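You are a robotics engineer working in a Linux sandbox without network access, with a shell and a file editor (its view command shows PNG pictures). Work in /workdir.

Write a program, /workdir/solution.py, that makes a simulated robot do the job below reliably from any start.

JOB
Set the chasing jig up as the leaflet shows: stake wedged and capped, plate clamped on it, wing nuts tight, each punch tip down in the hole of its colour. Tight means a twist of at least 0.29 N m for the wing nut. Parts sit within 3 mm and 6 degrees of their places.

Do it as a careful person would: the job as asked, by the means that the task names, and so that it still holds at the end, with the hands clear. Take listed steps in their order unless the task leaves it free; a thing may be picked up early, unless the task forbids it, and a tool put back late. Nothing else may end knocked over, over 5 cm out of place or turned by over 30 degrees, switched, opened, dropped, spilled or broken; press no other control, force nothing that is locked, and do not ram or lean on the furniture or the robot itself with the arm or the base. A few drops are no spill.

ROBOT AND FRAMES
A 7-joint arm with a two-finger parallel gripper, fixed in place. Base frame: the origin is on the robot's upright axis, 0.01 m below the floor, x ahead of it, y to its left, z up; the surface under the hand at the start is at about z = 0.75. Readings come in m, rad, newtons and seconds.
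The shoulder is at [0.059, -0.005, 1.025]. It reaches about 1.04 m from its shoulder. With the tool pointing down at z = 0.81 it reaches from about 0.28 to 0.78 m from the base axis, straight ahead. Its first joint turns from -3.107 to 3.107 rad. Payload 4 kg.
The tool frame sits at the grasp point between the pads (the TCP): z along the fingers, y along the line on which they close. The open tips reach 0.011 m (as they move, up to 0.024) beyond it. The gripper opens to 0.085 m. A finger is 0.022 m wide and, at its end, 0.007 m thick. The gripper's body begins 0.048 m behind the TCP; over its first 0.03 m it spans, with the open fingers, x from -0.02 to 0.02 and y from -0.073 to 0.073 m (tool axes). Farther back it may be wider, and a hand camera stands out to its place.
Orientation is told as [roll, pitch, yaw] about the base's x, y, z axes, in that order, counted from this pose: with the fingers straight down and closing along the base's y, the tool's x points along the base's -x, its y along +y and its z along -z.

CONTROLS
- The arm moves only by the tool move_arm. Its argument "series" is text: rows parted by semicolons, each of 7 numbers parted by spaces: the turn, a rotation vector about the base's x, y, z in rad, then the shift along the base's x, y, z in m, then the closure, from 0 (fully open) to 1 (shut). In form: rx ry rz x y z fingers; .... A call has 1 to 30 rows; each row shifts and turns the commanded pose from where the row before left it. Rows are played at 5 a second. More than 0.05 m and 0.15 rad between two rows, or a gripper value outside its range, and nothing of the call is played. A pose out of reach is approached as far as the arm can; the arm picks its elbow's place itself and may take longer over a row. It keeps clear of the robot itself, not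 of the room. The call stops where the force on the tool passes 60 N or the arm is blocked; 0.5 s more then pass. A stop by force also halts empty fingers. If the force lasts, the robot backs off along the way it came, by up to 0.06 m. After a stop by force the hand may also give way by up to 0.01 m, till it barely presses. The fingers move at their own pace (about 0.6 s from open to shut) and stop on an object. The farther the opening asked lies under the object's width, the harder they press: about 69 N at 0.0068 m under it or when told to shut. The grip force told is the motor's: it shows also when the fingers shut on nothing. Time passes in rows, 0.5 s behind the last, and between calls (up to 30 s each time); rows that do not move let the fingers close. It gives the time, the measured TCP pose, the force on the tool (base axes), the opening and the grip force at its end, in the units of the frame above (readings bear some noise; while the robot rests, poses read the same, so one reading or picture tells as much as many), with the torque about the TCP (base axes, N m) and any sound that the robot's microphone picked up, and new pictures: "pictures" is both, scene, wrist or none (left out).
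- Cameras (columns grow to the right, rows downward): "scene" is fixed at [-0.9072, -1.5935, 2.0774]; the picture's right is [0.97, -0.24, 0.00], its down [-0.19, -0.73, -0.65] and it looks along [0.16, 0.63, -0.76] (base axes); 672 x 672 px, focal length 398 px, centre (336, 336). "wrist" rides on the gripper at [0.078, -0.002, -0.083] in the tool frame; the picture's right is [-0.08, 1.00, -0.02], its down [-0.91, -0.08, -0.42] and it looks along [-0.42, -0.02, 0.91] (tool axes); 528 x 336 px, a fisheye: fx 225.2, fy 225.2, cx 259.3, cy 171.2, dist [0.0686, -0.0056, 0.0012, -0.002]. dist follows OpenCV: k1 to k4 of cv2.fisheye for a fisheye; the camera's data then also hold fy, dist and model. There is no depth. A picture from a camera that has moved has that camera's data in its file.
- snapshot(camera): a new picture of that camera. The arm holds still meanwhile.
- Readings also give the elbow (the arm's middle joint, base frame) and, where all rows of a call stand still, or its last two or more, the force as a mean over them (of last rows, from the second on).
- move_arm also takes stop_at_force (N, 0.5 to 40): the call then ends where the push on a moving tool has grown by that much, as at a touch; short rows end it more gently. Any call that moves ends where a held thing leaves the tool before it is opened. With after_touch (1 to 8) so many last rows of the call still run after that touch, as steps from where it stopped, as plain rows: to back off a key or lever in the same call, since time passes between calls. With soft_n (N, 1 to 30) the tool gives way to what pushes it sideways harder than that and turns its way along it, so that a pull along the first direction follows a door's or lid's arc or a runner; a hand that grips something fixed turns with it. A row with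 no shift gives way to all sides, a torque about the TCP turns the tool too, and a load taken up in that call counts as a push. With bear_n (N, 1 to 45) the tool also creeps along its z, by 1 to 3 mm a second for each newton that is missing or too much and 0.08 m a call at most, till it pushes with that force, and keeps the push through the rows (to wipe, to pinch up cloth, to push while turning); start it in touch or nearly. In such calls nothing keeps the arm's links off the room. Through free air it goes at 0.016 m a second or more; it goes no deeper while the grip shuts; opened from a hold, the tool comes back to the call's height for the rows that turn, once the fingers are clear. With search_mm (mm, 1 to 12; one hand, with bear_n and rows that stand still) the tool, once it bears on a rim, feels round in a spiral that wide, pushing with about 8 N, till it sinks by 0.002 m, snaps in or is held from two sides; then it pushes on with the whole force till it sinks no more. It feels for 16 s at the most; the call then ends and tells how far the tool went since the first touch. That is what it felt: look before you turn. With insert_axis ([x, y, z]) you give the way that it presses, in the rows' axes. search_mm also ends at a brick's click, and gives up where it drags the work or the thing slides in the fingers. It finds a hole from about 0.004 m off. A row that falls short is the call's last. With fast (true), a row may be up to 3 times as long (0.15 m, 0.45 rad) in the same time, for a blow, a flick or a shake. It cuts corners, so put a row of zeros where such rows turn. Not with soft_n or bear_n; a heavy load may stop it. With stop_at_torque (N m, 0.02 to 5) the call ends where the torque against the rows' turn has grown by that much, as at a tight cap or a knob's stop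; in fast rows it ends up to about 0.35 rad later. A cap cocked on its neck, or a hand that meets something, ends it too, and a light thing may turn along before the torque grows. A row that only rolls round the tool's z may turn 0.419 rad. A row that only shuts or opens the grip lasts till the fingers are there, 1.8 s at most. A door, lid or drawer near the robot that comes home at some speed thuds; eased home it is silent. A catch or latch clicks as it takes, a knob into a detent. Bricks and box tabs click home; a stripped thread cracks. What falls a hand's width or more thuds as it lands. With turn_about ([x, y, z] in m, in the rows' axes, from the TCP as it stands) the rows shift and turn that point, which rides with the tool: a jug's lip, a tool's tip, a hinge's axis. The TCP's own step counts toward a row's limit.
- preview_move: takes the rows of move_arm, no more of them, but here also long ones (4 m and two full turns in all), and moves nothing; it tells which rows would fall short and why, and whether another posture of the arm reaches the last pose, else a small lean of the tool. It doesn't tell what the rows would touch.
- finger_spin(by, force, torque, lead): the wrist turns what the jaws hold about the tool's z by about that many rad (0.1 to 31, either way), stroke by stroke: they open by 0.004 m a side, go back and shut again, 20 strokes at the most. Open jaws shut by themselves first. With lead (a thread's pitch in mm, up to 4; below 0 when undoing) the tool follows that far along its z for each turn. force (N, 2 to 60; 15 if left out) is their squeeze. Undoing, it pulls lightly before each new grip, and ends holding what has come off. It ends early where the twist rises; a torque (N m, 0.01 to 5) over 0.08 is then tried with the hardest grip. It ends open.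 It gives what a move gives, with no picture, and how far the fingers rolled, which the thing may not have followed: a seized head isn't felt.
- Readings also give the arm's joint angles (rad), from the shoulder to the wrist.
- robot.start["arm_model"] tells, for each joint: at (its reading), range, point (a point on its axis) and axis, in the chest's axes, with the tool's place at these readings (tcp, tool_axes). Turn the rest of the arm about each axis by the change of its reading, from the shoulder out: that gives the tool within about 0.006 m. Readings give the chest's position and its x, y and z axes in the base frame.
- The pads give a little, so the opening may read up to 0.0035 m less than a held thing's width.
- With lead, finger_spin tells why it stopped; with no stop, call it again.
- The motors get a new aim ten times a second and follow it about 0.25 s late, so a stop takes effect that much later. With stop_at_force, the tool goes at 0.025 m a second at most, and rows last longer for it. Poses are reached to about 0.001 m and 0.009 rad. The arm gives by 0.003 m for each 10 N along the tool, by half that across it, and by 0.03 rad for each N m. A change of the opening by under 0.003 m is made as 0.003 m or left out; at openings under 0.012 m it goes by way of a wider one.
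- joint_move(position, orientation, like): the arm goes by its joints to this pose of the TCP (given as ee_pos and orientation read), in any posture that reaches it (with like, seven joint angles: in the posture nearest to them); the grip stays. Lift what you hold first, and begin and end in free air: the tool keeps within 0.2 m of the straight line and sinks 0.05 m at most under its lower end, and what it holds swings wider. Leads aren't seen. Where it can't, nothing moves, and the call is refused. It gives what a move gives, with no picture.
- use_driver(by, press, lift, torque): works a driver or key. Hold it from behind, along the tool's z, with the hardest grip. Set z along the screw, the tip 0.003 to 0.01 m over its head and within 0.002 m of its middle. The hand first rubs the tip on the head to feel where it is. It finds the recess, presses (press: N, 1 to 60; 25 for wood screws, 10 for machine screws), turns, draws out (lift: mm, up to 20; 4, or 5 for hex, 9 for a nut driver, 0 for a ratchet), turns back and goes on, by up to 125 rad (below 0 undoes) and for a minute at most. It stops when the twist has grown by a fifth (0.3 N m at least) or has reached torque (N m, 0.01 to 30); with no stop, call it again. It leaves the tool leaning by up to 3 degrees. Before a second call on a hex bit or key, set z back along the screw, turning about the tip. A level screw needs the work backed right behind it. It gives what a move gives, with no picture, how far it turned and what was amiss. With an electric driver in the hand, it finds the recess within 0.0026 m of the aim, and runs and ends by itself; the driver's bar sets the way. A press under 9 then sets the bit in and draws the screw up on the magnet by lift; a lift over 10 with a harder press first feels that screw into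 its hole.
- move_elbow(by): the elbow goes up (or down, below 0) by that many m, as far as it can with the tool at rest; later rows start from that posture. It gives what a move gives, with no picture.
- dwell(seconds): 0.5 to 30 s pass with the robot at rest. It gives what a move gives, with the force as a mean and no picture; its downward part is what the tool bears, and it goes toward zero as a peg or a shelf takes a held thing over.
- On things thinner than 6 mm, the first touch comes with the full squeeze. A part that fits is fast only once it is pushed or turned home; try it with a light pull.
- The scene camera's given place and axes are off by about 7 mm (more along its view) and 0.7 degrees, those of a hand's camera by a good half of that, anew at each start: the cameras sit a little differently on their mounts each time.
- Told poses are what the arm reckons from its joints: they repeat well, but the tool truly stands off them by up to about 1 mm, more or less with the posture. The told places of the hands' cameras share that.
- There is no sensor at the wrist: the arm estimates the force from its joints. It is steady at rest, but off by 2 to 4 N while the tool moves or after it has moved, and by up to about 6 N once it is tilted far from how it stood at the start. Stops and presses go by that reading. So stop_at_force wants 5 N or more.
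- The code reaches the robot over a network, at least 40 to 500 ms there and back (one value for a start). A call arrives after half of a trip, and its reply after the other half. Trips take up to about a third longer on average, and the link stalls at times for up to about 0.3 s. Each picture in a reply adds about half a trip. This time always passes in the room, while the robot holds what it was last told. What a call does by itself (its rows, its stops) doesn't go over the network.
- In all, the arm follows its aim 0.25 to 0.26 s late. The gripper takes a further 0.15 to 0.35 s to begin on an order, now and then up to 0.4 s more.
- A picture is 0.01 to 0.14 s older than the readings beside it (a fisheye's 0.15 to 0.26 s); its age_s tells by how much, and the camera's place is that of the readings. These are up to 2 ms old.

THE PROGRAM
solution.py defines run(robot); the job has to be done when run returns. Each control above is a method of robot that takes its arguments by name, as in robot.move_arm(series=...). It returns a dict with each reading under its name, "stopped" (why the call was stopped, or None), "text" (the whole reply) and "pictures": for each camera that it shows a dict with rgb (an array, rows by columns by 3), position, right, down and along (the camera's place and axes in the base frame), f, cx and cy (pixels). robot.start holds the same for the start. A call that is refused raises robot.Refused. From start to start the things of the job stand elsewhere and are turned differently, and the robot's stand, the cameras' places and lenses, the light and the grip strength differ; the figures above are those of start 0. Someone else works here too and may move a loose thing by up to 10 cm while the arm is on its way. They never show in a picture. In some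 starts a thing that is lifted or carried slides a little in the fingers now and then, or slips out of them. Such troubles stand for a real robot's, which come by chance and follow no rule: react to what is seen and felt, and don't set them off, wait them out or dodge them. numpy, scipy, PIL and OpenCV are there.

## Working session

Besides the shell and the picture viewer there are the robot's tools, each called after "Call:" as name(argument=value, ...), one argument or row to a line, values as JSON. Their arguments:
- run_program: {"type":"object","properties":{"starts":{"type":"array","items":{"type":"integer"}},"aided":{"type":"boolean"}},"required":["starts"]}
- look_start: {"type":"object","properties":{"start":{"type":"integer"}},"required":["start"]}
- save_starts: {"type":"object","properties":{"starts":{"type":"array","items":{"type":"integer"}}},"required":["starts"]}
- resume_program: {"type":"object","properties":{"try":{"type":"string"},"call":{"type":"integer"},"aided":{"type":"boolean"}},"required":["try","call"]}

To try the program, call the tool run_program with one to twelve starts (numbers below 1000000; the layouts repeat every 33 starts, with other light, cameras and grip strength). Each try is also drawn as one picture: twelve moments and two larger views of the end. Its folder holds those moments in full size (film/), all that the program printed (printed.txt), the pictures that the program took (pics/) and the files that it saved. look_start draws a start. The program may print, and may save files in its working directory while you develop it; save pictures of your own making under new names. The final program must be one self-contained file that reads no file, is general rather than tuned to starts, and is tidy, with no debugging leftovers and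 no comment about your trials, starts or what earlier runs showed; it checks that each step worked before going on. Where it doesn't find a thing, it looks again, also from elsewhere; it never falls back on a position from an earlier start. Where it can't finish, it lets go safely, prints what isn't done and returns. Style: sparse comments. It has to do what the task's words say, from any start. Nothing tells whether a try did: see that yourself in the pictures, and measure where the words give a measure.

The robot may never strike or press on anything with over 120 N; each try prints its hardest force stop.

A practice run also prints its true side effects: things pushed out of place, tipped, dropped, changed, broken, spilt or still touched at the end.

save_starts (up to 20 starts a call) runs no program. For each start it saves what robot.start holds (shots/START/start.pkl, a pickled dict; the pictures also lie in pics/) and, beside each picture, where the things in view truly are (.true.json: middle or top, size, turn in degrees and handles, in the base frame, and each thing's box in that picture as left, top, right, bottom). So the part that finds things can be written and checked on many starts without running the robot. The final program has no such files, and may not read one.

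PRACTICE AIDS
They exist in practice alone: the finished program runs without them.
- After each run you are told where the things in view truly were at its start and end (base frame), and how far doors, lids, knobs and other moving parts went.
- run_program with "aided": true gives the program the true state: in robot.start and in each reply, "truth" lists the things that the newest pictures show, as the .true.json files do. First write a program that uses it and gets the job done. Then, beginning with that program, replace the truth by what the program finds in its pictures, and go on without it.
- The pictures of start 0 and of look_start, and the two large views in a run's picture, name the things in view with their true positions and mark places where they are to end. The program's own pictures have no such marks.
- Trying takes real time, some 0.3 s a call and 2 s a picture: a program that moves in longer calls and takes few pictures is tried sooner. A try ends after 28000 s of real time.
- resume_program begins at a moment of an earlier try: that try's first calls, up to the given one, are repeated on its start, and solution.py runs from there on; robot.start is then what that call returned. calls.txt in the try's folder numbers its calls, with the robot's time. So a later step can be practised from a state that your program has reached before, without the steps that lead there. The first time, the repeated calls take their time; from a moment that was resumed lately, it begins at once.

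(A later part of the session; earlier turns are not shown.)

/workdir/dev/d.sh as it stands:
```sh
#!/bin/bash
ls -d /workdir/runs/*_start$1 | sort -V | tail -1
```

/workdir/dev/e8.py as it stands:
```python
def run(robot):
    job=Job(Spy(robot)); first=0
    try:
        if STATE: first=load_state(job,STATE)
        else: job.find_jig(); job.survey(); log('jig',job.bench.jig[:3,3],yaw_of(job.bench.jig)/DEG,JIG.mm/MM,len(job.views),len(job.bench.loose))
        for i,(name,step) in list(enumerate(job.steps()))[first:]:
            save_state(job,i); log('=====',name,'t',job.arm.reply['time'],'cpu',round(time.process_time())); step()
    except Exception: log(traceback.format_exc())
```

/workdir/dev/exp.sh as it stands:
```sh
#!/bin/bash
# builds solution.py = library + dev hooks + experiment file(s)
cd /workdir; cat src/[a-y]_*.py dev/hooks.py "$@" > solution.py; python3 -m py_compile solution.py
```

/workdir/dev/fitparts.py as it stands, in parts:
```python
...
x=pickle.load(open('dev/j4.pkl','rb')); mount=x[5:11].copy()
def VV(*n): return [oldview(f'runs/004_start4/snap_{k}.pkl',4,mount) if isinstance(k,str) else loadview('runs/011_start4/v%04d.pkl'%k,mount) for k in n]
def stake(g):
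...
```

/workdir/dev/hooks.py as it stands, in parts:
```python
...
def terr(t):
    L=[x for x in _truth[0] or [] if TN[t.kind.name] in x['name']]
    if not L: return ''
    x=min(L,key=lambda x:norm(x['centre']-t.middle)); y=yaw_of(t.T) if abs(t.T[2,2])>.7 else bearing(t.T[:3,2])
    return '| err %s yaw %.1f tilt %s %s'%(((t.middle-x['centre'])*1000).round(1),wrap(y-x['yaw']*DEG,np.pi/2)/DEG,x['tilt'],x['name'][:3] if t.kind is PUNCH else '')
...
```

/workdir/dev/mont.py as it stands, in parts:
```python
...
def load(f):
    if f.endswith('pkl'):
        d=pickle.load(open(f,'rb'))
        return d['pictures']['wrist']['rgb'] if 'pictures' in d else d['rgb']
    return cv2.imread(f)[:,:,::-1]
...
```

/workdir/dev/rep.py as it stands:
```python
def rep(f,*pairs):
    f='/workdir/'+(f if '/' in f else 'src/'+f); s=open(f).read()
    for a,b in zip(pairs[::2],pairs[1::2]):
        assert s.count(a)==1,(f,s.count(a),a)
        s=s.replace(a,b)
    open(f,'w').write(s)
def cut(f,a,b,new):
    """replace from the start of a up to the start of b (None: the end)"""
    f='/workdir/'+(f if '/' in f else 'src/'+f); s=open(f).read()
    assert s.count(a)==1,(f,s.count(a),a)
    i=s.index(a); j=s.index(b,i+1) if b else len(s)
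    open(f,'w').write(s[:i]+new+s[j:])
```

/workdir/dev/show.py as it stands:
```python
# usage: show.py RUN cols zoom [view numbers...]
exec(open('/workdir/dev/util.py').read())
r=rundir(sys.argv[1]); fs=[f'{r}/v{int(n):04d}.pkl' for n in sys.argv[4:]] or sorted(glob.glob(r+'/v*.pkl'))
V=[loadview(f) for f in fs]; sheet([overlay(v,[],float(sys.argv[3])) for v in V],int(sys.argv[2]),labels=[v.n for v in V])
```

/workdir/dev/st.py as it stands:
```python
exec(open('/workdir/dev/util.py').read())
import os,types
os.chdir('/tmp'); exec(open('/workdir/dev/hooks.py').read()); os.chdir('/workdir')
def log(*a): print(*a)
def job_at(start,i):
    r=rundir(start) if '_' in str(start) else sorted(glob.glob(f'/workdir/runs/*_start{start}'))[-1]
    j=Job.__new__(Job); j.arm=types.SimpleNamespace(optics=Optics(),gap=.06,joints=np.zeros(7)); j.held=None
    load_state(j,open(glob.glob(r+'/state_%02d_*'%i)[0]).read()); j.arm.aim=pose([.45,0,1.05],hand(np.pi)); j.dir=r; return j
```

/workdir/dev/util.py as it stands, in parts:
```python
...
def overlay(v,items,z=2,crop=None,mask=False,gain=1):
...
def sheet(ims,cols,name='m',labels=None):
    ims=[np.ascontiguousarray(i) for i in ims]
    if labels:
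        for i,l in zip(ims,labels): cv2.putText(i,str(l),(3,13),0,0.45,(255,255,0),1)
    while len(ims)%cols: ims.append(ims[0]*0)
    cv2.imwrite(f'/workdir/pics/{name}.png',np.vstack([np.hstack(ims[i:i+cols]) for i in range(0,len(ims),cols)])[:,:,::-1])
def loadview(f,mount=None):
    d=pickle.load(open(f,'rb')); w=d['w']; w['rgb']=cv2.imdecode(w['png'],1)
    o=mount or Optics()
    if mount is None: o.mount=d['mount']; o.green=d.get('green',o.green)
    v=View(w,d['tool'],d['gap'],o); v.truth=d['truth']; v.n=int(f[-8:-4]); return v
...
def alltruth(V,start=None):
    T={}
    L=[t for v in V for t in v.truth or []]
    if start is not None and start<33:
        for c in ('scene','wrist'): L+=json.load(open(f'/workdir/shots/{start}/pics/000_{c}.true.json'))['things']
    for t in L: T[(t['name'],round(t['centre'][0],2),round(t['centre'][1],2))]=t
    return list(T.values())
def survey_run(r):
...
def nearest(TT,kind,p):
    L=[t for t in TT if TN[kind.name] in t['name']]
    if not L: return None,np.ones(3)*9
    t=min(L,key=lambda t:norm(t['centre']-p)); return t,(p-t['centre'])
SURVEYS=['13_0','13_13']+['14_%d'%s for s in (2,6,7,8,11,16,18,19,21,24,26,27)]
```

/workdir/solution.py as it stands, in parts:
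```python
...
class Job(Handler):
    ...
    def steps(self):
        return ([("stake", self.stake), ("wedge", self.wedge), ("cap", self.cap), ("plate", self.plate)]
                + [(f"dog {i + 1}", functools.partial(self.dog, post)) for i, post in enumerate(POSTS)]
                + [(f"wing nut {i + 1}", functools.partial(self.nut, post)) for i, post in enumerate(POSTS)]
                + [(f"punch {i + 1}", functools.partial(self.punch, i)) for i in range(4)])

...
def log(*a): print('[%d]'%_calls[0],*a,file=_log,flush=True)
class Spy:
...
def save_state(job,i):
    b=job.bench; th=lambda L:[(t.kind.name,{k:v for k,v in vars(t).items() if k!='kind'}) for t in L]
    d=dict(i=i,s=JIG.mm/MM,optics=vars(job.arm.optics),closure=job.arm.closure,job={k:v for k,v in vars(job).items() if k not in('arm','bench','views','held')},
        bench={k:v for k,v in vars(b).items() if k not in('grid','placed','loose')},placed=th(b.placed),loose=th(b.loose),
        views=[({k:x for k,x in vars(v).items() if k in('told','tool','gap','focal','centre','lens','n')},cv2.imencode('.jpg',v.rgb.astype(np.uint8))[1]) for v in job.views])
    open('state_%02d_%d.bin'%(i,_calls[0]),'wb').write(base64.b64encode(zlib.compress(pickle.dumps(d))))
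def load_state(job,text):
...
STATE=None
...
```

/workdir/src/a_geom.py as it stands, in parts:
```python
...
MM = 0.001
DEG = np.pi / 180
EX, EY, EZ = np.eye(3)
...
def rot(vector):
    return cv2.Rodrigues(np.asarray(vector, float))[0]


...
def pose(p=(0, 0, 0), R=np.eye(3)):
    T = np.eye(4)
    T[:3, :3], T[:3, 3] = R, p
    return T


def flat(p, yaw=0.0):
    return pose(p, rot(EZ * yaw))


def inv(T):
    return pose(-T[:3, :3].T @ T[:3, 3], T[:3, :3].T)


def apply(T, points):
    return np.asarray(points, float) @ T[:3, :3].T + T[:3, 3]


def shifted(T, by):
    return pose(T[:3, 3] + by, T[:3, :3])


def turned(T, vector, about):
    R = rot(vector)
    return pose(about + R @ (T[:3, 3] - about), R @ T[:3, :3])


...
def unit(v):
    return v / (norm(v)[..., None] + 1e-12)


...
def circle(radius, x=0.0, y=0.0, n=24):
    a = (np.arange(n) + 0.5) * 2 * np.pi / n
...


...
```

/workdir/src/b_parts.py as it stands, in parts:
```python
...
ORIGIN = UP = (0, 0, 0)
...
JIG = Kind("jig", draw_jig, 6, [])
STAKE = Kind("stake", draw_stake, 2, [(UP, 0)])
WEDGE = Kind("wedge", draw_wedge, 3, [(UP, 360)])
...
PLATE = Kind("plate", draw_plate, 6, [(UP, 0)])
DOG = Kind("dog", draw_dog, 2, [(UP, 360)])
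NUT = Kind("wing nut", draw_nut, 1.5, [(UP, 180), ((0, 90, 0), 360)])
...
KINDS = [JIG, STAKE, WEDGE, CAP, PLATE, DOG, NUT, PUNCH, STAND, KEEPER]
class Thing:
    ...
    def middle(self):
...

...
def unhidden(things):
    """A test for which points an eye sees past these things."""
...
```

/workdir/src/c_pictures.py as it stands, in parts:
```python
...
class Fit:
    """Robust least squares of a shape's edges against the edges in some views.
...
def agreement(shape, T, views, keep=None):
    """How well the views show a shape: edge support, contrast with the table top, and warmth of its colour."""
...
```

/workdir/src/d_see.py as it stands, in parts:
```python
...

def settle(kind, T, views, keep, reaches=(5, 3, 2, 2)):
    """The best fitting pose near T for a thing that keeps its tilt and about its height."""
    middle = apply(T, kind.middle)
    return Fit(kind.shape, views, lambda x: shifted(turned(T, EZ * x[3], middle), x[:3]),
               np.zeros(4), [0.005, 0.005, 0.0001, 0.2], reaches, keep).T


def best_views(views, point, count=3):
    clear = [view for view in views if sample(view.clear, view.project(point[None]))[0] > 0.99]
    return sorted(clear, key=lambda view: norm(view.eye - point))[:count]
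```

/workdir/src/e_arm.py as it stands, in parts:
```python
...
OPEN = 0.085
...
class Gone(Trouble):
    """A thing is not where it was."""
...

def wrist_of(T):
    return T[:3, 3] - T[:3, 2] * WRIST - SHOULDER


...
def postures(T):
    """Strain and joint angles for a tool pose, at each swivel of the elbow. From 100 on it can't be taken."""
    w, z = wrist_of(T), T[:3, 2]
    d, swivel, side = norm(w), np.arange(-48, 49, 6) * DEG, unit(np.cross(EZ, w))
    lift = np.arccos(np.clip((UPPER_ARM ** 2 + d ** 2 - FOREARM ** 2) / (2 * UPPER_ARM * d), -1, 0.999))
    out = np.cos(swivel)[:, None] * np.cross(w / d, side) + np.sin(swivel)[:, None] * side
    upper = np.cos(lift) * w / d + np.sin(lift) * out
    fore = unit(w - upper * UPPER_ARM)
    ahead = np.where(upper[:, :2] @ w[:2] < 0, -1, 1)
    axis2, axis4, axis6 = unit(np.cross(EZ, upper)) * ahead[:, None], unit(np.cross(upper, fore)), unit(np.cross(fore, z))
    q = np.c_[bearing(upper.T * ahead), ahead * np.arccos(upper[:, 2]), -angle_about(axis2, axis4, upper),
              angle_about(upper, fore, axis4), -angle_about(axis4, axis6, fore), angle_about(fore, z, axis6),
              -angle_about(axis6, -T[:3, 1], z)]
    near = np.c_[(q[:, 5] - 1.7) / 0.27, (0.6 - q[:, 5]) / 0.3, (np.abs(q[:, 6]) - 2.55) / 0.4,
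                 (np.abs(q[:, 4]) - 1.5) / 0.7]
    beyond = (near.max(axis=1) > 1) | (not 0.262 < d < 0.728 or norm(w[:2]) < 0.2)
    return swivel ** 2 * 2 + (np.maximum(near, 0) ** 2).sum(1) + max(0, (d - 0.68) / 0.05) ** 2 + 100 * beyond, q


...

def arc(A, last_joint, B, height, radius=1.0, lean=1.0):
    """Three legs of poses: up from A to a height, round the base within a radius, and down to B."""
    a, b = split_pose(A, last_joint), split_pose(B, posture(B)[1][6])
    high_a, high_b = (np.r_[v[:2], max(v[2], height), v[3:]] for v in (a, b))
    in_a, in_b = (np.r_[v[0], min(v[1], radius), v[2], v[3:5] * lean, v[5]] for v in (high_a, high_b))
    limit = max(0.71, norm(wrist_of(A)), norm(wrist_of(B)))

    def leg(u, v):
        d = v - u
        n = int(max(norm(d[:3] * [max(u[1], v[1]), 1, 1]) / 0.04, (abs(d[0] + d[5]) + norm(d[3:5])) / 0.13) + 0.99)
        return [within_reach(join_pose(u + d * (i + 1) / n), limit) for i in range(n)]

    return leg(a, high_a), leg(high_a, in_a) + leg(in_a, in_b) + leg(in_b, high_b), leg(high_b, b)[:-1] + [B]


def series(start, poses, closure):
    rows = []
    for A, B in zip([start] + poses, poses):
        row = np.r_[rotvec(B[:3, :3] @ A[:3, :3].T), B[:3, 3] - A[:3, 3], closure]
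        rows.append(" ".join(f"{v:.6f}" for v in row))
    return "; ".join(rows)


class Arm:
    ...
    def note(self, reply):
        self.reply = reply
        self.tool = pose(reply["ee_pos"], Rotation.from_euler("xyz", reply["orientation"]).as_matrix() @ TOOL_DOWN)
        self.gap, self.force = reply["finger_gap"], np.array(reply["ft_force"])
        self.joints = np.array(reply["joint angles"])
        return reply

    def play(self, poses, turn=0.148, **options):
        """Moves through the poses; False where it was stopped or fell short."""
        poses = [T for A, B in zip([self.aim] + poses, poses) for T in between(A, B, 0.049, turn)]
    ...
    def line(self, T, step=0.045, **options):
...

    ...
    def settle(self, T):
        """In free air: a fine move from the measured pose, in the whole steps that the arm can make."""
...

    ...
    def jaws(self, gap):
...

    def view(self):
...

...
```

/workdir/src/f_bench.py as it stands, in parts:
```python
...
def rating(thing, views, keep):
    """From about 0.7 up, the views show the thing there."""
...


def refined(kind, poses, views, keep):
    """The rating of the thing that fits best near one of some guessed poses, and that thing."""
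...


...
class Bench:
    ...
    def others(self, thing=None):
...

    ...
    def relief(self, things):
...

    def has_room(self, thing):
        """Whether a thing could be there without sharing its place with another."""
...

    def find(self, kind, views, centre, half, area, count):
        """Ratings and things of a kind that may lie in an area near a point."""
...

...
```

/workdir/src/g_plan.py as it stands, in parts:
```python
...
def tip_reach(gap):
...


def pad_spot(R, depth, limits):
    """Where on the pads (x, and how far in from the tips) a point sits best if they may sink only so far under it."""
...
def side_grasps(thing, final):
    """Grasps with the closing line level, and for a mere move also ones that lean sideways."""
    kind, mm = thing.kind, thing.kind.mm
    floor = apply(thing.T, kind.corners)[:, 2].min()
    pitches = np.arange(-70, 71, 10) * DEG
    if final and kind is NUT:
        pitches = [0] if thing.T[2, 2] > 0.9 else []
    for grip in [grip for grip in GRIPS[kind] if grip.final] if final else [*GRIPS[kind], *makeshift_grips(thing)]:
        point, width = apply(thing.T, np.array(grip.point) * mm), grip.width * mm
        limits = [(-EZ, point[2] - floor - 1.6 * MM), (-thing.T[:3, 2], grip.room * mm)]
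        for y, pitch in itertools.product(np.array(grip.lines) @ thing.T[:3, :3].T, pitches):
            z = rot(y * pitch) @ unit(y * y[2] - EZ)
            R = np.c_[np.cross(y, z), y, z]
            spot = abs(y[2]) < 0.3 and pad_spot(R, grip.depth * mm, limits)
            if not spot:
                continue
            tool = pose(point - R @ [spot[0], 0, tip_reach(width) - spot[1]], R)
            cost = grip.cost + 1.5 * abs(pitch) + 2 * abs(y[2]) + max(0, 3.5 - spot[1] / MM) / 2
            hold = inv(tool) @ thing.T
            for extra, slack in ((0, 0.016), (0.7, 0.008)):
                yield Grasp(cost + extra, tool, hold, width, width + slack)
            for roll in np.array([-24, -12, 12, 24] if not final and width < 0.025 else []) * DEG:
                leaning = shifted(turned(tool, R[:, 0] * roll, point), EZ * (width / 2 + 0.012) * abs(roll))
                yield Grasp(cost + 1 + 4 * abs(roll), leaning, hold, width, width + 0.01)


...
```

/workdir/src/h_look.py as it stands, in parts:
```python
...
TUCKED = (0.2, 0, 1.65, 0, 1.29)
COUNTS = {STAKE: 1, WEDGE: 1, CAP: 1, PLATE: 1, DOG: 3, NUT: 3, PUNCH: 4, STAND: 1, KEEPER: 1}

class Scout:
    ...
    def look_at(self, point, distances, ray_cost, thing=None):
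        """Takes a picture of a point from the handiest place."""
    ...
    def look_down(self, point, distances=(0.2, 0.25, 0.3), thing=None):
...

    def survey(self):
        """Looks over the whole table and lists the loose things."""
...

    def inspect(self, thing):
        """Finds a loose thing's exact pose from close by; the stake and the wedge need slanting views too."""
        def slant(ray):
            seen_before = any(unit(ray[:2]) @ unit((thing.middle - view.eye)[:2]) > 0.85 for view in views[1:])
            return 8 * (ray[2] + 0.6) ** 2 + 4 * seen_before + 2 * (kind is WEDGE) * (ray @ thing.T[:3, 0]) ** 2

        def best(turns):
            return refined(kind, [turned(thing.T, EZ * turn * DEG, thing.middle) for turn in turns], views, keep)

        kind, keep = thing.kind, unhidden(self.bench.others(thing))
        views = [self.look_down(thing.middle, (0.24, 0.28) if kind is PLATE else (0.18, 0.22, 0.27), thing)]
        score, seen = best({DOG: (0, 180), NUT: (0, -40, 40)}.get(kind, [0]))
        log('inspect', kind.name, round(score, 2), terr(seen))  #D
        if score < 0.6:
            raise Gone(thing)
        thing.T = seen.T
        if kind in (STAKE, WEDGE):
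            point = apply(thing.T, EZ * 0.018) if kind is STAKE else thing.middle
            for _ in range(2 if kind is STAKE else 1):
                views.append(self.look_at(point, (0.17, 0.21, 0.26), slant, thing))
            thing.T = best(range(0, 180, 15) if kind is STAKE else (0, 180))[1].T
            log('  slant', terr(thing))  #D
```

View /workdir/start0/pics/000_wrist.png

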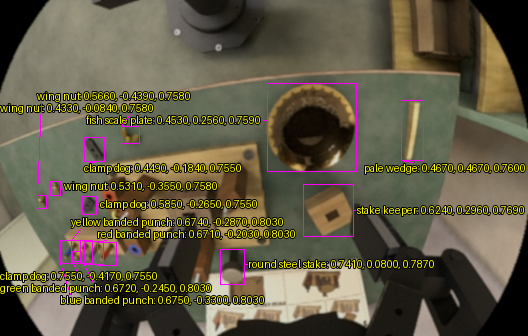

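```bash
cd /workdir && ls runs/021_start1 | grep -v '^[vd]0' ; cat runs/021_start4/log.txt | cut -c1-220; ls runs/021_start*/state*; tail -3 runs/021_start1/log.txt; grep -h REFUSED runs/021_start*/trace.txt
```

```text
calls.txt
film
film.png
log.txt
pics
printed.txt
solution.py
state_00_33.bin
state_01_63.bin
state_02_119.bin
state_03_141.bin
trace.txt
[32] jig [0.461  0.1221 0.7413] 2.7853981523900933 0.998945282150992 8 16
[32] ===== stake t 70.0 cpu 19
[35] inspect stake 1.35 | err [ 0.8 -0.3 -0.1] yaw -34.4 tilt 0 
[43]   slant | err [ 0.1  0.2 -0. ] yaw -0.1 tilt 0 
[43] plan stake 0.0
[46] hover stake 0.92 [ 0.3103 -0.1993 -0.0178] | err [ 0.4  0.1 -0. ] yaw -0.2 tilt 0 
[48] gripped stake 0.1 36.2
[49] ref [-0.2 -0.2  0. ] | err [0.2 0.1 0.3] yaw -0.2 tilt 0 
[53] reseat stake 0.93 0.93 [-0.3 -0.2 -0.4] [ 0.  -0.1  0. ] | err [-0.8  0.5 -0.1] yaw 0.1 tilt 1  gap 0.0
[53] jig shift [-0.  0. -0.] 0.87
[56] pressed 0.1 [0.1 0.5 0.1] [-0.6 -0.3 -0.3]
[59] confirm stake 0.61 [ 0.6  1.1 -0. ] | err [-1.  -0.9 -0.1] yaw -0.2 tilt 0 
[59] ===== wedge t 134.4 cpu 20
[63] inspect wedge 1.38 | err [ 0.1 -0.1 -0.1] yaw 0.2 tilt 0 
[65]   slant | err [0.1 0.2 0.1] yaw 0.3 tilt 0 
[65] plan wedge 2.19
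[69] hover wedge 1.3 [ 0.175   0.1505 -0.003 ] | err [0.3 0.3 0.1] yaw 0.3 tilt 0 
[72] gripped wedge -0.1 36.1
[73] ref [0.2 0.5 0.1] | err [ 0.4 -0.   0.2] yaw 0.4 tilt 0 
[78] reseat wedge 0.62 0.93 [ 0.2 -0.5  0.5] [-0.1 -0.4  0.2] | err [-0.9  0.3  0.5] yaw -0.3 tilt 1  gap 0.0
[78]    SLID | err [-0.7 -0.2  1.1] yaw -0.6 tilt 1 
[78] jig shift [0. 0. 0.] 0.0
[81] pressed -3.0 [ 3.1 -0.5  0.7] [0.  3.6 0.1]
[89] pushed -0.0 [-2.1 -0.3  0.6] | err [-0.5  0.2 -0.1] yaw -0.2 tilt 1 
[91] pushed -0.2 [-1.6  1.   1.2] | err [-0.5  0.2 -0.1] yaw -0.2 tilt 2 
[93] pushed -0.3 [-1.2  1.4  1. ] | err [-0.5  0.2 -1.1] yaw -0.2 tilt 2 
[97] confirm wedge 0.81 [-1.2 -1.6 -0. ] | err [-0.5  0.2 -0.1] yaw -0.2 tilt 2 
[97] ===== cap t 201.4 cpu 21
[102] inspect cap 1.39 | err [-0.2 -0.1 -0.5] yaw 24.2 tilt 0 
[102] plan cap 1.43
[105] hover cap 1.31 [ 0.5369  0.6672 -0.0047] | err [ 0.4  0.6 -0.5] yaw 23.5 tilt 0 
[108] gripped cap 0.4 17.7
[109] ref [0.4 0.6 0.2] | err [-0.   0.3 -0.3] yaw 24.9 tilt 0 
[114] reseat cap 0.89 0.96 [ 0.3  0.  -0.9] [ 0.1 -1.6  0.1] | err [-1.1  0.1 -0.4] yaw 24.5 tilt 0  gap 0.0
[114] jig shift [-0.2  0.   0. ] 0.84
[117] pressed -0.8 [ 0.2 -0.  -0.8] [1.9 1.4 4.3]
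[120] confirm cap 0.87 [ 0.4  0.1 -0. ] | err [-1.   0.1  0.4] yaw 24.8 tilt 0 
[120] ===== plate t 239.7 cpu 22
[124] inspect plate 1.3 | err [-0.3  0.3  0.5] yaw -3.0 tilt 0 
[124] plan plate 2.87
[128] hover plate 1.22 [-0.9555 -0.4666  0.0037] | err [-1.2 -0.2  0.5] yaw -2.4 tilt 0 
[131] gripped plate 1.1 33.3
[137] reseat plate 0.44 0.57 [-3.  -0.3 -2. ] [-1.1 -1.4 -0.2] | err [ 0.7 -2.2  6.5] yaw -2.2 tilt 5  gap -2.7
[137]    SLID | err [-2.4 -2.5  4.5] yaw -0.9 tilt 5 
[138] plate down 0.6 [-0.1  1.4  4.4]
[139] reseat plate 0.69 0.74 [ 2.4 -0.3  0.7] [-0.1  0.3  0.3] | err [-2.3 -2.8 -0.2] yaw -0.9 tilt 1  gap -2.7
[146] confirm plate 1.0 [0.3 2.8 0. ] | err [-0.  -2.9 -0.1] yaw -2.2 tilt 0 
[146] ===== dog 1 t 295.7 cpu 23
[148] inspect dog 1.23 | err [-0.5  0.1  0.2] yaw 0.4 tilt 0 
[148] plan dog 0.54
[151] hover dog 1.23 [-0.0306 -0.0567  0.0018] | err [-0.5  0.   0.2] yaw -0.6 tilt 0 
[153] gripped dog 0.4 36.1
[154] ref [ 0.2  0.2 -0. ] | err [ 0.3 -0.1  0.4] yaw -0.6 tilt 0 
[158] reseat dog 0.84 0.82 [ 0.2 -0.1  0.6] [-0.   0.2 -0.1] | err [0.5 0.2 0.6] yaw 0.1 tilt 0  gap 0.0
[158] jig shift [-0.   0.1  0. ] 0.78
[161] pressed 0.7 [0.1 0.3 0.7] [ 0.  -0.4  7.3]
[164] confirm dog 0.77 [ 0.  -0.1  0. ] | err [-0.3 -0.3  0.2] yaw -0.2 tilt 0 
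[164] ===== dog 2 t 331.3 cpu 23
[168] inspect dog 1.21 | err [-0.9  0.5  0.2] yaw -1.0 tilt 0 
[168] plan dog 0.2
[171] hover dog 1.16 [ 0.733  -0.3478 -0.0002] | err [-0.1  0.1  0.2] yaw -1.1 tilt 0 
[174] gripped dog -0.1 35.0
[175] ref [ 0. -0. -0.] | err [-0.3  0.2  0.1] yaw 0.4 tilt 0 
[180] reseat dog 0.77 0.8 [ 0.7 -1.   2. ] [-0.   2.1 -0.1] | err [-0.9 -0.4  0.4] yaw -0.2 tilt 0  gap 0.0
[180] jig shift [-0.2 -0.   0. ] 0.71
[183] pressed 0.3 [-0.4 -1.1  0.3] [ 1.  -0.8  6.3]
[186] confirm dog 0.96 [-0.3 -0.8  0. ] | err [0.2 1.  0.2] yaw -0.2 tilt 0 
[186] ===== dog 3 t 370.7 cpu 24
[191] inspect dog 1.11 | err [-0.5  0.   0.2] yaw 0.2 tilt 0 
[191] plan dog 0.2
[194] hover dog 0.0 [ 1.8296 -0.5113 -0.0002] | err [ 74.3 -50.5   0.2] yaw 8.1 tilt 0 
[194] Traceback (most recent call last):
  File "solution.py", line 1596, in run
    save_state(job,i); log('=====',name,'t',job.arm.reply['time'],'cpu',round(time.process_time())); step()
                                                                                                     ~~~~^^
  File "solution.py", line 1487, in dog
    self.fit_part(DOG, [self.seat(STUD, 0, POST_TOP, post)], STUD_TOP - POST_TOP)
    ~~~~~~~~~~~~~^^^^^^^^^^^^^^^^^^^^^^^^^^^^^^^^^^^^^^^^^^^^^^^^^^^^^^^^^^^^^^^^
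  File "solution.py", line 1441, in fit_part
    thing, goal = self.fetch(kind, goals, choice=choice)
                  ~~~~~~~~~~^^^^^^^^^^^^^^^^^^^^^^^^^^^^
  File "solution.py", line 1425, in fetch
    self.take(thing, grasp)
    ~~~~~~~~~^^^^^^^^^^^^^^
  File "solution.py", line 1313, in take
    raise Gone(thing)
<run_path>.Gone: the dog is not where it was

runs/021_start1/state_00_33.bin
runs/021_start1/state_01_63.bin
runs/021_start1/state_02_119.bin
runs/021_start1/state_03_141.bin
runs/021_start3/state_00_34.bin
runs/021_start3/state_01_67.bin
runs/021_start3/state_02_103.bin
runs/021_start3/state_03_126.bin
runs/021_start4/state_00_32.bin
runs/021_start4/state_01_59.bin
runs/021_start4/state_02_97.bin
runs/021_start4/state_03_120.bin
runs/021_start4/state_04_146.bin
runs/021_start4/state_05_164.bin
runs/021_start4/state_06_186.bin
runs/021_start5/state_00_32.bin
runs/021_start5/state_01_61.bin
    raise Trouble("the way was not free")
<run_path>.Trouble: the way was not free

147 joint_move REFUSED it found no way there; nothing moved
132 joint_move REFUSED it found no way there; nothing moved
```

```bash
cd /workdir && cat > dev/res.sh <<'EOF'
#!/bin/bash
# res.sh RUNDIR STEP [extra files] : builds solution.py that resumes from the saved state
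cd /workdir; f=$(ls runs/$1/state_$2_*.bin | head -1); echo "STATE='$(cat $f)'" > /tmp/state.py; shift; shift
dev/exp.sh /tmp/state.py "$@"; echo $f
EOF
chmod +x dev/res.sh
python3 - <<'EOF'
exec(open('/workdir/dev/rep.py').read())
rep('e_arm.py',"""                 (np.abs(q[:, 4]) - 1.5) / 0.7]""","""                 (np.abs(q[:, 4]) - 1.5) / 0.7, (np.abs(q[:, 0]) - 1.5) / 0.45]""")
cut('e_arm.py','def arc(A, last_joint','def series(','')
EOF
cat > dev/e9.py <<'EOF'
def run(robot):
    job=Job(Spy(robot)); load_state(job,STATE)
    try:
        for i in (7,10):
            name,step=job.steps()[i]
            save_state(job,i); log('=====',name,'t',job.arm.reply['time'],'cpu',round(time.process_time())); step()
    except Exception: log(traceback.format_exc())
EOF
dev/res.sh 021_start4 06 dev/e9.py
```

```text
runs/021_start4/state_06_186.bin
```

Call:
resume_program(
  try="021_start4",
  call=186,
  aided=true,
)

```text
start 4: the program ran to its end; ended at 388 s after 8 calls; force stops 0; side effects: none; picture: runs/022_start4/film.png
truly, at the start (base frame, m): round steel stake middle [0.642, 0.143, 0.778], turned 40.0 degrees; pale wedge middle [0.564, 0.533, 0.751], turned 111.0 degrees; leather cap middle [0.713, 0.476, 0.75], turned 64.0 degrees; fish scale plate middle [0.392, 0.344, 0.75], turned -87.0 degrees; clamp dog middle [0.391, -0.248, 0.746], turned -92.0 degrees; clamp dog middle [0.444, -0.419, 0.746], turned 107.0 degrees; clamp dog middle [0.429, -0.324, 0.746], turned -168.0 degrees; red banded punch middle [0.486, -0.24, 0.794], turned 153.0 degrees; yellow banded punch middle [0.485, -0.197, 0.794], turned -121.0 degrees; green banded punch middle [0.484, -0.111, 0.794], turned -101.0 degrees; blue banded punch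 middle [0.485, -0.154, 0.794], turned -74.0 degrees; wing nut middle [0.351, -0.173, 0.749], turned -106.0 degrees; wing nut middle [0.579, -0.089, 0.749], turned 122.0 degrees; wing nut middle [0.579, -0.271, 0.749], turned -178.0 degrees; punch stand middle [0.485, -0.175, 0.766], turned -89.0 degrees
truly, at the end (base frame, m): round steel stake middle [0.462, 0.122, 0.81], turned 93.0 degrees; pale wedge middle [0.443, 0.121, 0.795], turned -87.0 degrees; leather cap middle [0.462, 0.123, 0.845], turned -97.0 degrees; fish scale plate middle [0.461, 0.125, 0.863], turned 50.0 degrees; clamp dog middle [0.555, 0.127, 0.877], turned 3.0 degrees; clamp dog middle [0.444, -0.419, 0.746], turned 107.0 degrees; clamp dog middle [0.41, 0.2, 0.877], turned 123.0 degrees; red banded punch middle [0.486, -0.24, 0.794], turned 153.0 degrees; yellow banded punch middle [0.485, -0.197, 0.794], turned -121.0 degrees; green banded punch middle [0.484, -0.111, 0.794], turned -101.0 degrees; blue banded punch middle [0.485, -0.154, 0.794], turned -74.0 degrees; wing nut middle [0.351, -0.173, 0.749], turned -106.0 degrees; wing nut middle [0.592, -0.176, 0.748], turned 129.0 degrees; wing nut middle [0.579, -0.271, 0.749], turned -178.0 degrees; punch stand middle [0.485, -0.175, 0.766], turned -89.0 degrees; chasing beater middle [0.823, -0.241, 0.762], turned -31.0 degrees
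```

```bash
cd /workdir && cat runs/022_start4/log.txt | cut -c1-200| grep -v '^  '; python3 dev/show.py 22 2 1
```

```text
[0] ===== wing nut 1 t 370.7 cpu 1
[5] inspect wing nut 0.91 | err [-1.4 -0.3 -0.3] yaw 0.6 tilt 90 
[5] plan wing nut inf
[5]   detour crosswise 2.93
[8] hover wing nut 0.01 [-0.926   1.67    0.0006] | err [-15.3  88.3   0.7] yaw -6.5 tilt 90 
[8] Traceback (most recent call last):
<run_path>.Gone: the wing nut is not where it was
```

View /workdir/pics/m.png

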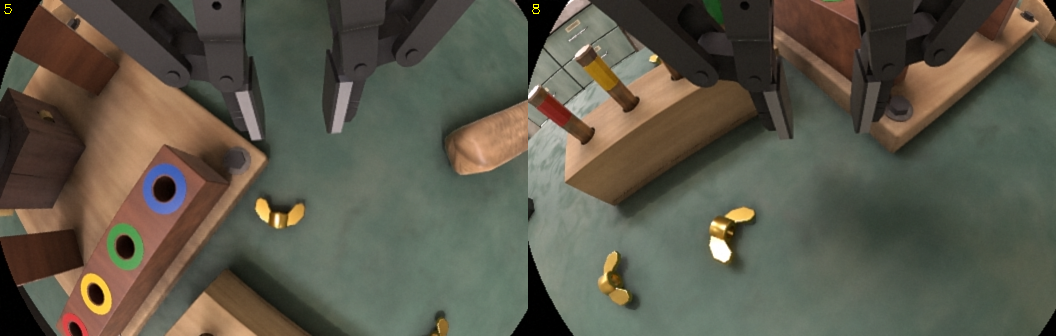

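```bash
cd /workdir && grep -ho "stopped=.*" runs/*/trace.txt | sed -E 's/[0-9]+(\.[0-9]+)?/N/g' | cut -c1-160 | sed -E 's/ (ee_pos|truth|sound).*//' | sort | uniq -c | sort -rn | head -20; grep -ho "sound[a-z]*=[^=]*" runs/*/trace.txt | sort | uniq -c | head; grep -h "left the tool" runs/*/trace.txt runs/*/printed.txt | cut -c1-500 | head -3
```

```text
     33 stopped=stopped in row N: the force on the tool changed by as much as was asked; the commanded pose now lies on the row's line, as far along as the tool got ee_
      1 stopped=the twist at the wrist rose to the torque asked for
      1 stopped=the grip shut on nothing
      1 stopped=stopped in row N: the held thing left the tool; the commanded pose is now the measured one
      1 stopped=stopped in row N: it sank and bears again, or is held from two sides; the commanded pose is now the measured one
16 move_arm {'n': 27, 'd': [-25.9, 454.9, 161.0], 'g': 0.0} -> stopped=stopped in row 4: the held thing left the tool; the commanded pose is now the measured one ee_pos=[0.4421, -0.4172, 0.89] orientation=[0.002, 0.002, 1.862] ft_force=[1.2, 1.5, 0.6] torque=[-0.19, 0.17, 0.09] finger_gap=0.0 grip_force=29.0 joint angles=[-0.429, 0.833, 0.798, 1.306, -0.592, 1.241, -0.033] joints allow=[3.316, -4.014] stopped in r=the held thing left the tool; the commanded pose is now the measured one
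```

```bash
cd /workdir && python3 - <<'EOF'
exec(open('/workdir/dev/rep.py').read())
rep('e_arm.py','''def wrist_of(T):''','''class Slipped(Trouble):
    """The held thing has left the fingers."""


def wrist_of(T):''',
'''        self.joints = np.array(reply["joint angles"])
''','''        self.joints = np.array(reply["joint angles"])
        if "left the tool" in (reply.get("stopped") or ""):
            self.aim = self.tool
            raise Slipped("a part slipped out of the fingers")
''')
open('/workdir/src/h_look.py','a').write('''
    def find_again(self, thing):
        """Looks for a thing round the place where it last was, and then over the whole table."""
        bench, views, kind = self.bench, [], thing.kind
        centre = np.r_[thing.middle[:2], bench.z]
        bench.loose.remove(thing)
        for x, y in [(0, 0), *circle(0.045, n=3)]:
            with contextlib.suppress(Trouble):
                views.append(self.look_down(centre + [x, y, 0], (0.27, 0.32, 0.38)))
            area = (bench.table > 0) & (bench.relief(bench.others()) < bench.z)
            for score, seen in sorted(bench.find(kind, views, centre, 0.16, area, 3), key=lambda pair: -pair[0]):
                log('again', kind.name, round(score, 2), terr(seen))  #D
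                if score > 0.75 and bench.has_room(seen):
                    bench.loose.append(seen)
                    return
        self.survey()
''')
open('/workdir/src/j_job.py','a').write('''
    def recover(self, trouble):
        if isinstance(trouble, Slipped) and self.held:
            thing, self.held = self.held.thing, None
            thing.T = self.arm.tool @ pose(-thing.kind.middle)
            self.arm.jaws(OPEN)
            self.find_again(thing)
        elif isinstance(trouble, Gone):
            self.find_again(trouble.thing)

    def attempt(self, step):
        trouble = None
        for _ in range(6):
            try:
                self.recover(trouble)
                return step()
            except Trouble as error:
                trouble = error
                log('TROUBLE', error)  #D
        raise trouble
''')
EOF
sed -i 's/; step()/; job.attempt(step)/' dev/e8.py dev/e9.py; dev/res.sh 021_start4 06 dev/e9.py
```

```text
runs/021_start4/state_06_186.bin
```

Call:
resume_program(
  try="021_start4",
  call=186,
  aided=true,
)

```text
start 4: the program ran to its end; ended at 463 s after 45 calls; force stops 0; side effects: none; picture: runs/023_start4/film.png
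truly, at the start (base frame, m): round steel stake middle [0.642, 0.143, 0.778], turned 40.0 degrees; pale wedge middle [0.564, 0.533, 0.751], turned 111.0 degrees; leather cap middle [0.713, 0.476, 0.75], turned 64.0 degrees; fish scale plate middle [0.392, 0.344, 0.75], turned -87.0 degrees; clamp dog middle [0.391, -0.248, 0.746], turned -92.0 degrees; clamp dog middle [0.444, -0.419, 0.746], turned 107.0 degrees; clamp dog middle [0.429, -0.324, 0.746], turned -168.0 degrees; red banded punch middle [0.486, -0.24, 0.794], turned 153.0 degrees; yellow banded punch middle [0.485, -0.197, 0.794], turned -121.0 degrees; green banded punch middle [0.484, -0.111, 0.794], turned -101.0 degrees; blue banded punch middle [0.485, -0.154, 0.794], turned -74.0 degrees; wing nut middle [0.351, -0.173, 0.749], turned -106.0 degrees; wing nut middle [0.579, -0.089, 0.749], turned 122.0 degrees; wing nut middle [0.579, -0.271, 0.749], turned -178.0 degrees; punch stand middle [0.485, -0.175, 0.766], turned -89.0 degrees
truly, at the end (base frame, m): pale wedge middle [0.443, 0.121, 0.795], turned -87.0 degrees; fish scale plate middle [0.461, 0.125, 0.863], turned 50.0 degrees; clamp dog middle [0.555, 0.127, 0.877], turned 3.0 degrees; clamp dog middle [0.444, -0.419, 0.746], turned 107.0 degrees; clamp dog middle [0.41, 0.2, 0.877], turned 123.0 degrees; red banded punch middle [0.486, -0.24, 0.794], turned 153.0 degrees; yellow banded punch middle [0.485, -0.197, 0.794], turned -121.0 degrees; green banded punch middle [0.484, -0.111, 0.794], turned -101.0 degrees; blue banded punch middle [0.485, -0.154, 0.794], turned -74.0 degrees; wing nut middle [0.592, -0.176, 0.748], turned 129.0 degrees; wing nut middle [0.579, -0.271, 0.749], turned -178.0 degrees; punch stand middle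 [0.485, -0.175, 0.766], turned -89.0 degrees; chasing beater middle [0.823, -0.241, 0.762], turned -31.0 degrees; leaflet middle [0.856, 0.182, 0.865], turned -86.0 degrees
```

```bash
cd /workdir && cat $(dev/d.sh 4)/log.txt | cut -c1-200
```

```text
[0] ===== wing nut 1 t 370.7 cpu 0
[5] inspect wing nut 0.9 | err [-1.2 -0.2 -0.3] yaw 0.5 tilt 90 
[5] plan wing nut inf
[5]   detour crosswise 2.93
[8] hover wing nut 0.01 [-0.591   0.7304  0.0001] | err [-14.8  87.5   0.7] yaw -6.6 tilt 90 
[8] TROUBLE the wing nut is not where it was
[11] again wing nut 0.84 | err [-1.8 -0.6  0.7] yaw -4.6 tilt 90 
[13] inspect wing nut 1.06 | err [-0.6  0.1  0.7] yaw -0.4 tilt 90 
[13] plan wing nut inf
[13]   detour righted 3.18
[17] hover wing nut 0.47 [ 0.4869 -0.0855 -0.0002] | err [-0.1  0.1  0.7] yaw -2.6 tilt 90 
[17] TROUBLE the wing nut is not where it was
[20] again wing nut 1.08 | err [-0.1 -0.   0.7] yaw 2.0 tilt 90 
[22] inspect wing nut 0.98 | err [-0.2 -0.   0.7] yaw 0.1 tilt 90 
[22] plan wing nut inf
[22]   detour righted 3.16
[24] hover wing nut 0.41 [0.1415 0.2125 0.0009] | err [-0.   0.2  0.7] yaw -1.3 tilt 90 
[24] TROUBLE the wing nut is not where it was
[27] again wing nut 1.06 | err [0.1 0.2 0.7] yaw 1.3 tilt 90 
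[29] inspect wing nut 0.98 | err [-0.  -0.   0.7] yaw 0.0 tilt 90 
[29] plan wing nut inf
[29]   detour righted 3.16
[31] hover wing nut 0.5 [0.031  0.2179 0.0005] | err [0.  0.2 0.7] yaw -2.8 tilt 90 
[31] TROUBLE the wing nut is not where it was
[34] again wing nut 1.06 | err [-0.1 -0.1  0.7] yaw 1.9 tilt 90 
[36] inspect wing nut 0.98 | err [-0.2 -0.   0.7] yaw 0.2 tilt 90 
[36] plan wing nut inf
[36]   detour righted 3.15
[38] hover wing nut 0.46 [-0.2938  0.2295 -0.0019] | err [-0.5  0.2  0.7] yaw -3.2 tilt 90 
[38] TROUBLE the wing nut is not where it was
[41] again wing nut 1.05 | err [0.2 0.4 0.7] yaw 1.1 tilt 90 
[43] inspect wing nut 0.98 | err [-0.2 -0.   0.7] yaw -0.1 tilt 90 
[43] plan wing nut inf
[43]   detour righted 3.17
[45] hover wing nut 0.42 [0.0679 0.0456 0.0006] | err [-0.2  0.   0.7] yaw -2.0 tilt 90 
[45] TROUBLE the wing nut is not where it was
[45] Traceback (most recent call last):
  File "solution.py", line 1624, in run
    save_state(job,i); log('=====',name,'t',job.arm.reply['time'],'cpu',round(time.process_time())); job.attempt(step)
                                                                                                     ~~~~~~~~~~~^^^^^^
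  File "solution.py", line 1554, in attempt
    raise trouble
  File "solution.py", line 1550, in attempt
    return step()
  File "solution.py", line 1499, in nut
    thing, goal = self.fetch(NUT, spun(self.seat(STUD, 0, STUD_TOP - 3, post), ALL_ROUND))
                  ~~~~~~~~~~^^^^^^^^^^^^^^^^^^^^^^^^^^^^^^^^^^^^^^^^^^^^^^^^^^^^^^^^^^^^^^
  File "solution.py", line 1433, in fetch
    self.take(thing, grasp)
    ~~~~~~~~~^^^^^^^^^^^^^^
  File "solution.py", line 1321, in take
    raise Gone(thing)
<run_path>.Gone: the wing nut is not where it was
```

```bash
cd /workdir && cat > /tmp/t.py <<'EOF'
exec(open('/workdir/dev/st.py').read())
j=job_at('23_4',7); ims=[]
V=[loadview(j.dir+'/v%04d.pkl'%n) for n in (5,8,13,17,22,24)]
B=j.bench
B.loose=[t for t in B.loose if t.kind is not NUT]
area=B.table>0
s,t=max(B.find(NUT,[V[2]],np.r_[0.592,-0.176,B.z],.03,area,2),key=lambda p:p[0])
t.T=settle(NUT,t.T,V[1:],None)
for v in V[1:]:
    print(v.n,agreement(NUT.shape,t.T,[v]),rating(t,[v],None))
    ims.append(overlay(v,[],3,(t.middle,55)))
    ims.append(overlay(v,[(NUT.shape,t.T,1)],3,(t.middle,55),mask=True))
sheet(ims[:8],4)
EOF
python3 /tmp/t.py
```

```text
8 (np.float64(0.6131961011488409), np.float32(0.44633156), array([ 0.2989, -0.4644])) 0.8363618814547034
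13 (np.float64(0.7370187677435964), np.float32(0.66454315), array([ 0.3967, -0.6415])) 1.0692903436713308
17 (np.float64(0.2804506351898266), np.float32(0.2627942), array([ 0.2487, -0.2292])) 0.4118477334926678
22 (np.float64(0.6983443922900447), np.float32(0.5413595), array([ 0.3492, -0.5538])) 0.9690241343878994
24 (np.float64(0.2583665699270409), np.float32(0.23350507), array([ 0.2422, -0.2281])) 0.37511910503179247
```

View /workdir/pics/m.png

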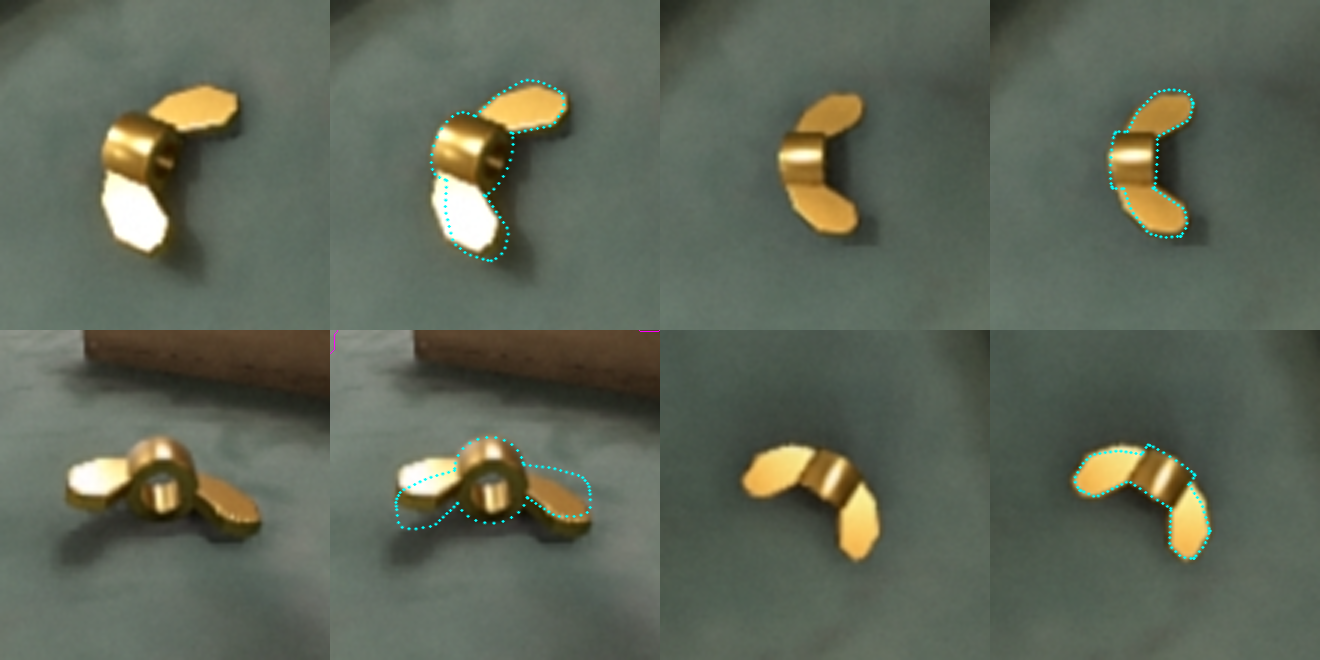

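```bash
cd /workdir && cat > /tmp/t.py <<'EOF'
exec(open('/workdir/dev/util.py').read())
for r in SURVEYS[int(sys.argv[1])::2]:
    V,J,s=survey_run(r); TT=alltruth(V,int(r[3:])); d=pickle.load(open(f'dev/bench_{r[3:]}.pkl','rb')); K={k.name:k for k in KINDS}
    L=[Thing(K[n],T) for n,T in d['loose']]+[Thing(JIG,J)]; out=[]
    for t in L:
        if t.kind is NUT and t.T[2,2]<.5:
            keep=unhidden([x for x in L if x is not t]); W=best_views(V,t.middle,6); res=[]
            for a in (-18,0,18):
                T=t.T@flat(ORIGIN,a*DEG); m=t.middle
                F=Fit(NUT.shape,W,lambda x: shifted(turned(T@flat(ORIGIN,x[4]),EZ*x[3],m),x[:3]),np.zeros(5),[.005,.005,.0001,.2,.2],(5,3,2,2),keep)
                res.append((round(rating(Thing(NUT,F.T),W,keep),2),round(a+F.x[4]/DEG)))
            tt=nearest(TT,NUT,t.middle)[0]
            out.append((float(max(res)[0]),max(res)[1],tt['tilt'],round((tt['centre'][2]-J[2,3])/s*1000,1)))
    print(r,out,flush=True)
print(tt)
EOF
python3 /tmp/t.py 0 & python3 /tmp/t.py 1; wait
```

```text
13_13 [(0.85, -5, 90, np.float64(8.1)), (0.76, 1, 90, np.float64(8.1)), (0.76, 4, 90, np.float64(8.1))]
13_0 [(0.89, 1, 90, np.float64(7.9)), (0.89, 1, 90, np.float64(7.9)), (0.91, 2, 90, np.float64(7.9))]
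14_6 [(0.94, 3, 90, np.float64(8.2)), (0.9, 2, 90, np.float64(8.2)), (0.85, 0, 90, np.float64(8.2))]
14_2 [(0.98, 3, 90, np.float64(6.8)), (0.93, 10, 90, np.float64(6.8)), (0.86, 5, 90, np.float64(6.8))]
14_7 [(0.86, 0, 90, np.float64(7.2)), (0.74, -2, 90, np.float64(7.2)), (0.83, 1, 90, np.float64(7.2))]
14_8 [(0.9, -2, 90, np.float64(6.9)), (0.89, 1, 90, np.float64(6.9)), (0.91, -5, 90, np.float64(6.9))]
14_11 [(0.89, 4, 90, np.float64(7.3)), (0.81, 4, 90, np.float64(7.3)), (0.87, 0, 90, np.float64(7.3))]
14_16 [(0.94, -3, 90, np.float64(8.8)), (1.02, -1, 90, np.float64(8.8)), (0.9, -1, 90, np.float64(8.8))]
14_18 [(0.88, 2, 90, np.float64(7.5)), (0.94, 2, 90, np.float64(7.5)), (0.79, -2, 90, np.float64(7.5))]
14_19 [(0.85, -1, 90, np.float64(7.7)), (0.77, -2, 90, np.float64(7.7)), (0.81, 1, 90, np.float64(7.7))]
14_21 [(1.01, 2, 90, np.float64(7.8)), (0.83, -4, 90, np.float64(7.8)), (0.87, -2, 90, np.float64(7.8))]
14_24 [(0.94, -3, 90, np.float64(7.9)), (0.82, -5, 90, np.float64(7.9)), (0.79, 1, 90, np.float64(7.9))]
14_26 [(0.89, 2, 90, np.float64(7.8)), (0.85, -1, 90, np.float64(7.8)), (0.87, 1, 90, np.float64(7.8))]
{'name': 'wing nut', 'centre': [0.517, -0.177, 0.75], 'size': [0.038, 0.015, 0.02], 'yaw': -128.0, 'tilt': 90, 'foot_top_z': [0.742, 0.758], 'box': [270, 198, 283, 209]}
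14_27 [(0.95, 3, 90, np.float64(8.3)), (0.9, -3, 90, np.float64(8.3)), (0.82, -1, 90, np.float64(8.3))]
{'name': 'wing nut', 'centre': [0.301, 0.313, 0.751], 'size': [0.038, 0.015, 0.02], 'yaw': -97.0, 'tilt': 90, 'foot_top_z': [0.743, 0.758], 'box': [250, 130, 267, 139]}
```

```bash
cd /workdir && python3 - <<'EOF'
exec(open('/workdir/dev/rep.py').read())
cut('d_see.py','def settle(kind','def best_views','''def settle(kind, T, views, keep, reaches=(5, 3, 2, 2)):
    """The best fitting pose near T for a thing that keeps its tilt and its height; a lying one may roll."""
    middle, rolls = apply(T, kind.middle), kind in (NUT, STAKE) and abs(T[2, 2]) < 0.5
    return Fit(kind.shape, views, lambda x: shifted(turned(T @ flat(ORIGIN, x[4]), EZ * x[3], middle), x[:3]),
               np.zeros(5), [0.005, 0.005, 0.0001, 0.2, 0.1 if rolls else 1e-6], reaches, keep).T


''')
cut('h_look.py','    def inspect(self','    def find_again','''    def inspect(self, thing):
        """Finds a loose thing's exact pose from close by; what the view from above leaves open, slanting ones tell."""
        def slant(ray):
            seen_before = any(unit(ray[:2]) @ unit((thing.middle - view.eye)[:2]) > 0.85 for view in views[1:])
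            return 8 * (ray[2] + 0.6) ** 2 + 4 * seen_before + 2 * (ray @ thing.T[:3, :3] @ crosswise) ** 2

        def best(axis, turns):
            return refined(kind, [turned(thing.T, axis * turn * DEG, thing.middle) for turn in turns], views, keep)

        kind, keep = thing.kind, unhidden(self.bench.others(thing))
        views = [self.look_down(thing.middle, (0.24, 0.28) if kind is PLATE else (0.18, 0.22, 0.27), thing)]
        score, seen = best(EZ, {DOG: (0, 180), NUT: (0, -40, 40)}.get(kind, [0]))
        log('inspect', kind.name, round(score, 2), terr(seen))  #D
        if score < 0.6:
            raise Gone(thing)
        thing.T = seen.T
        if kind in SLANTS and not (kind is NUT and thing.T[2, 2] > 0.9):
            count, height, crosswise, turns = SLANTS[kind]
            for _ in range(count):
                views.append(self.look_at(apply(thing.T, EZ * height * kind.mm), (0.17, 0.21, 0.26), slant, thing))
            thing.T = best(thing.T[:3, 2], turns)[1].T
            log('  slant', terr(thing), 'roll', round(np.arcsin(thing.T[2, 1]) / DEG))  #D

''')
rep('h_look.py','''COUNTS = {''','''# Slanting views: how many, the height to aim at, the axis to look across, and the turns to tell apart.
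SLANTS = {STAKE: (2, 18, ORIGIN, range(0, 180, 15)), WEDGE: (1, 9, EX, (0, 180)), NUT: (1, 10, EY, (-20, 0, 20))}
COUNTS = {''')
cut('g_plan.py','        point, width = apply(thing.T, np.array(grip.point)','            hold = inv(tool) @ thing.T','''        for line, pitch in itertools.product(np.array(grip.lines) @ thing.T[:3, :3].T, pitches):
            y, sink = unit(line * [1, 1, 0]), max(0.0, abs(line[2]) * grip.width * mm / 2 - 1.5 * MM)
            point, width = apply(thing.T, np.array(grip.point) * mm) - EZ * sink, grip.width * mm * (line @ y)
            clearance = np.clip(point[2] - floor - 3 * MM, 0.4 * MM, 1.6 * MM)
            R = rot(y * pitch) @ np.c_[np.cross(EZ, y), y, -EZ]
            limits = [(-EZ, point[2] - floor - clearance), (-thing.T[:3, 2], grip.room * mm)]
            spot = abs(line[2]) < 0.4 and pad_spot(R, grip.depth * mm, limits)
            if not spot:
                continue
            tool = pose(point - R @ [spot[0], 0, tip_reach(width) - spot[1]], R)
            cost = grip.cost + 1.5 * abs(pitch) + max(0, 3.5 - spot[1] / MM) / 2
''')
EOF
dev/res.sh 021_start4 06 dev/e9.py
```

```text
runs/021_start4/state_06_186.bin
```

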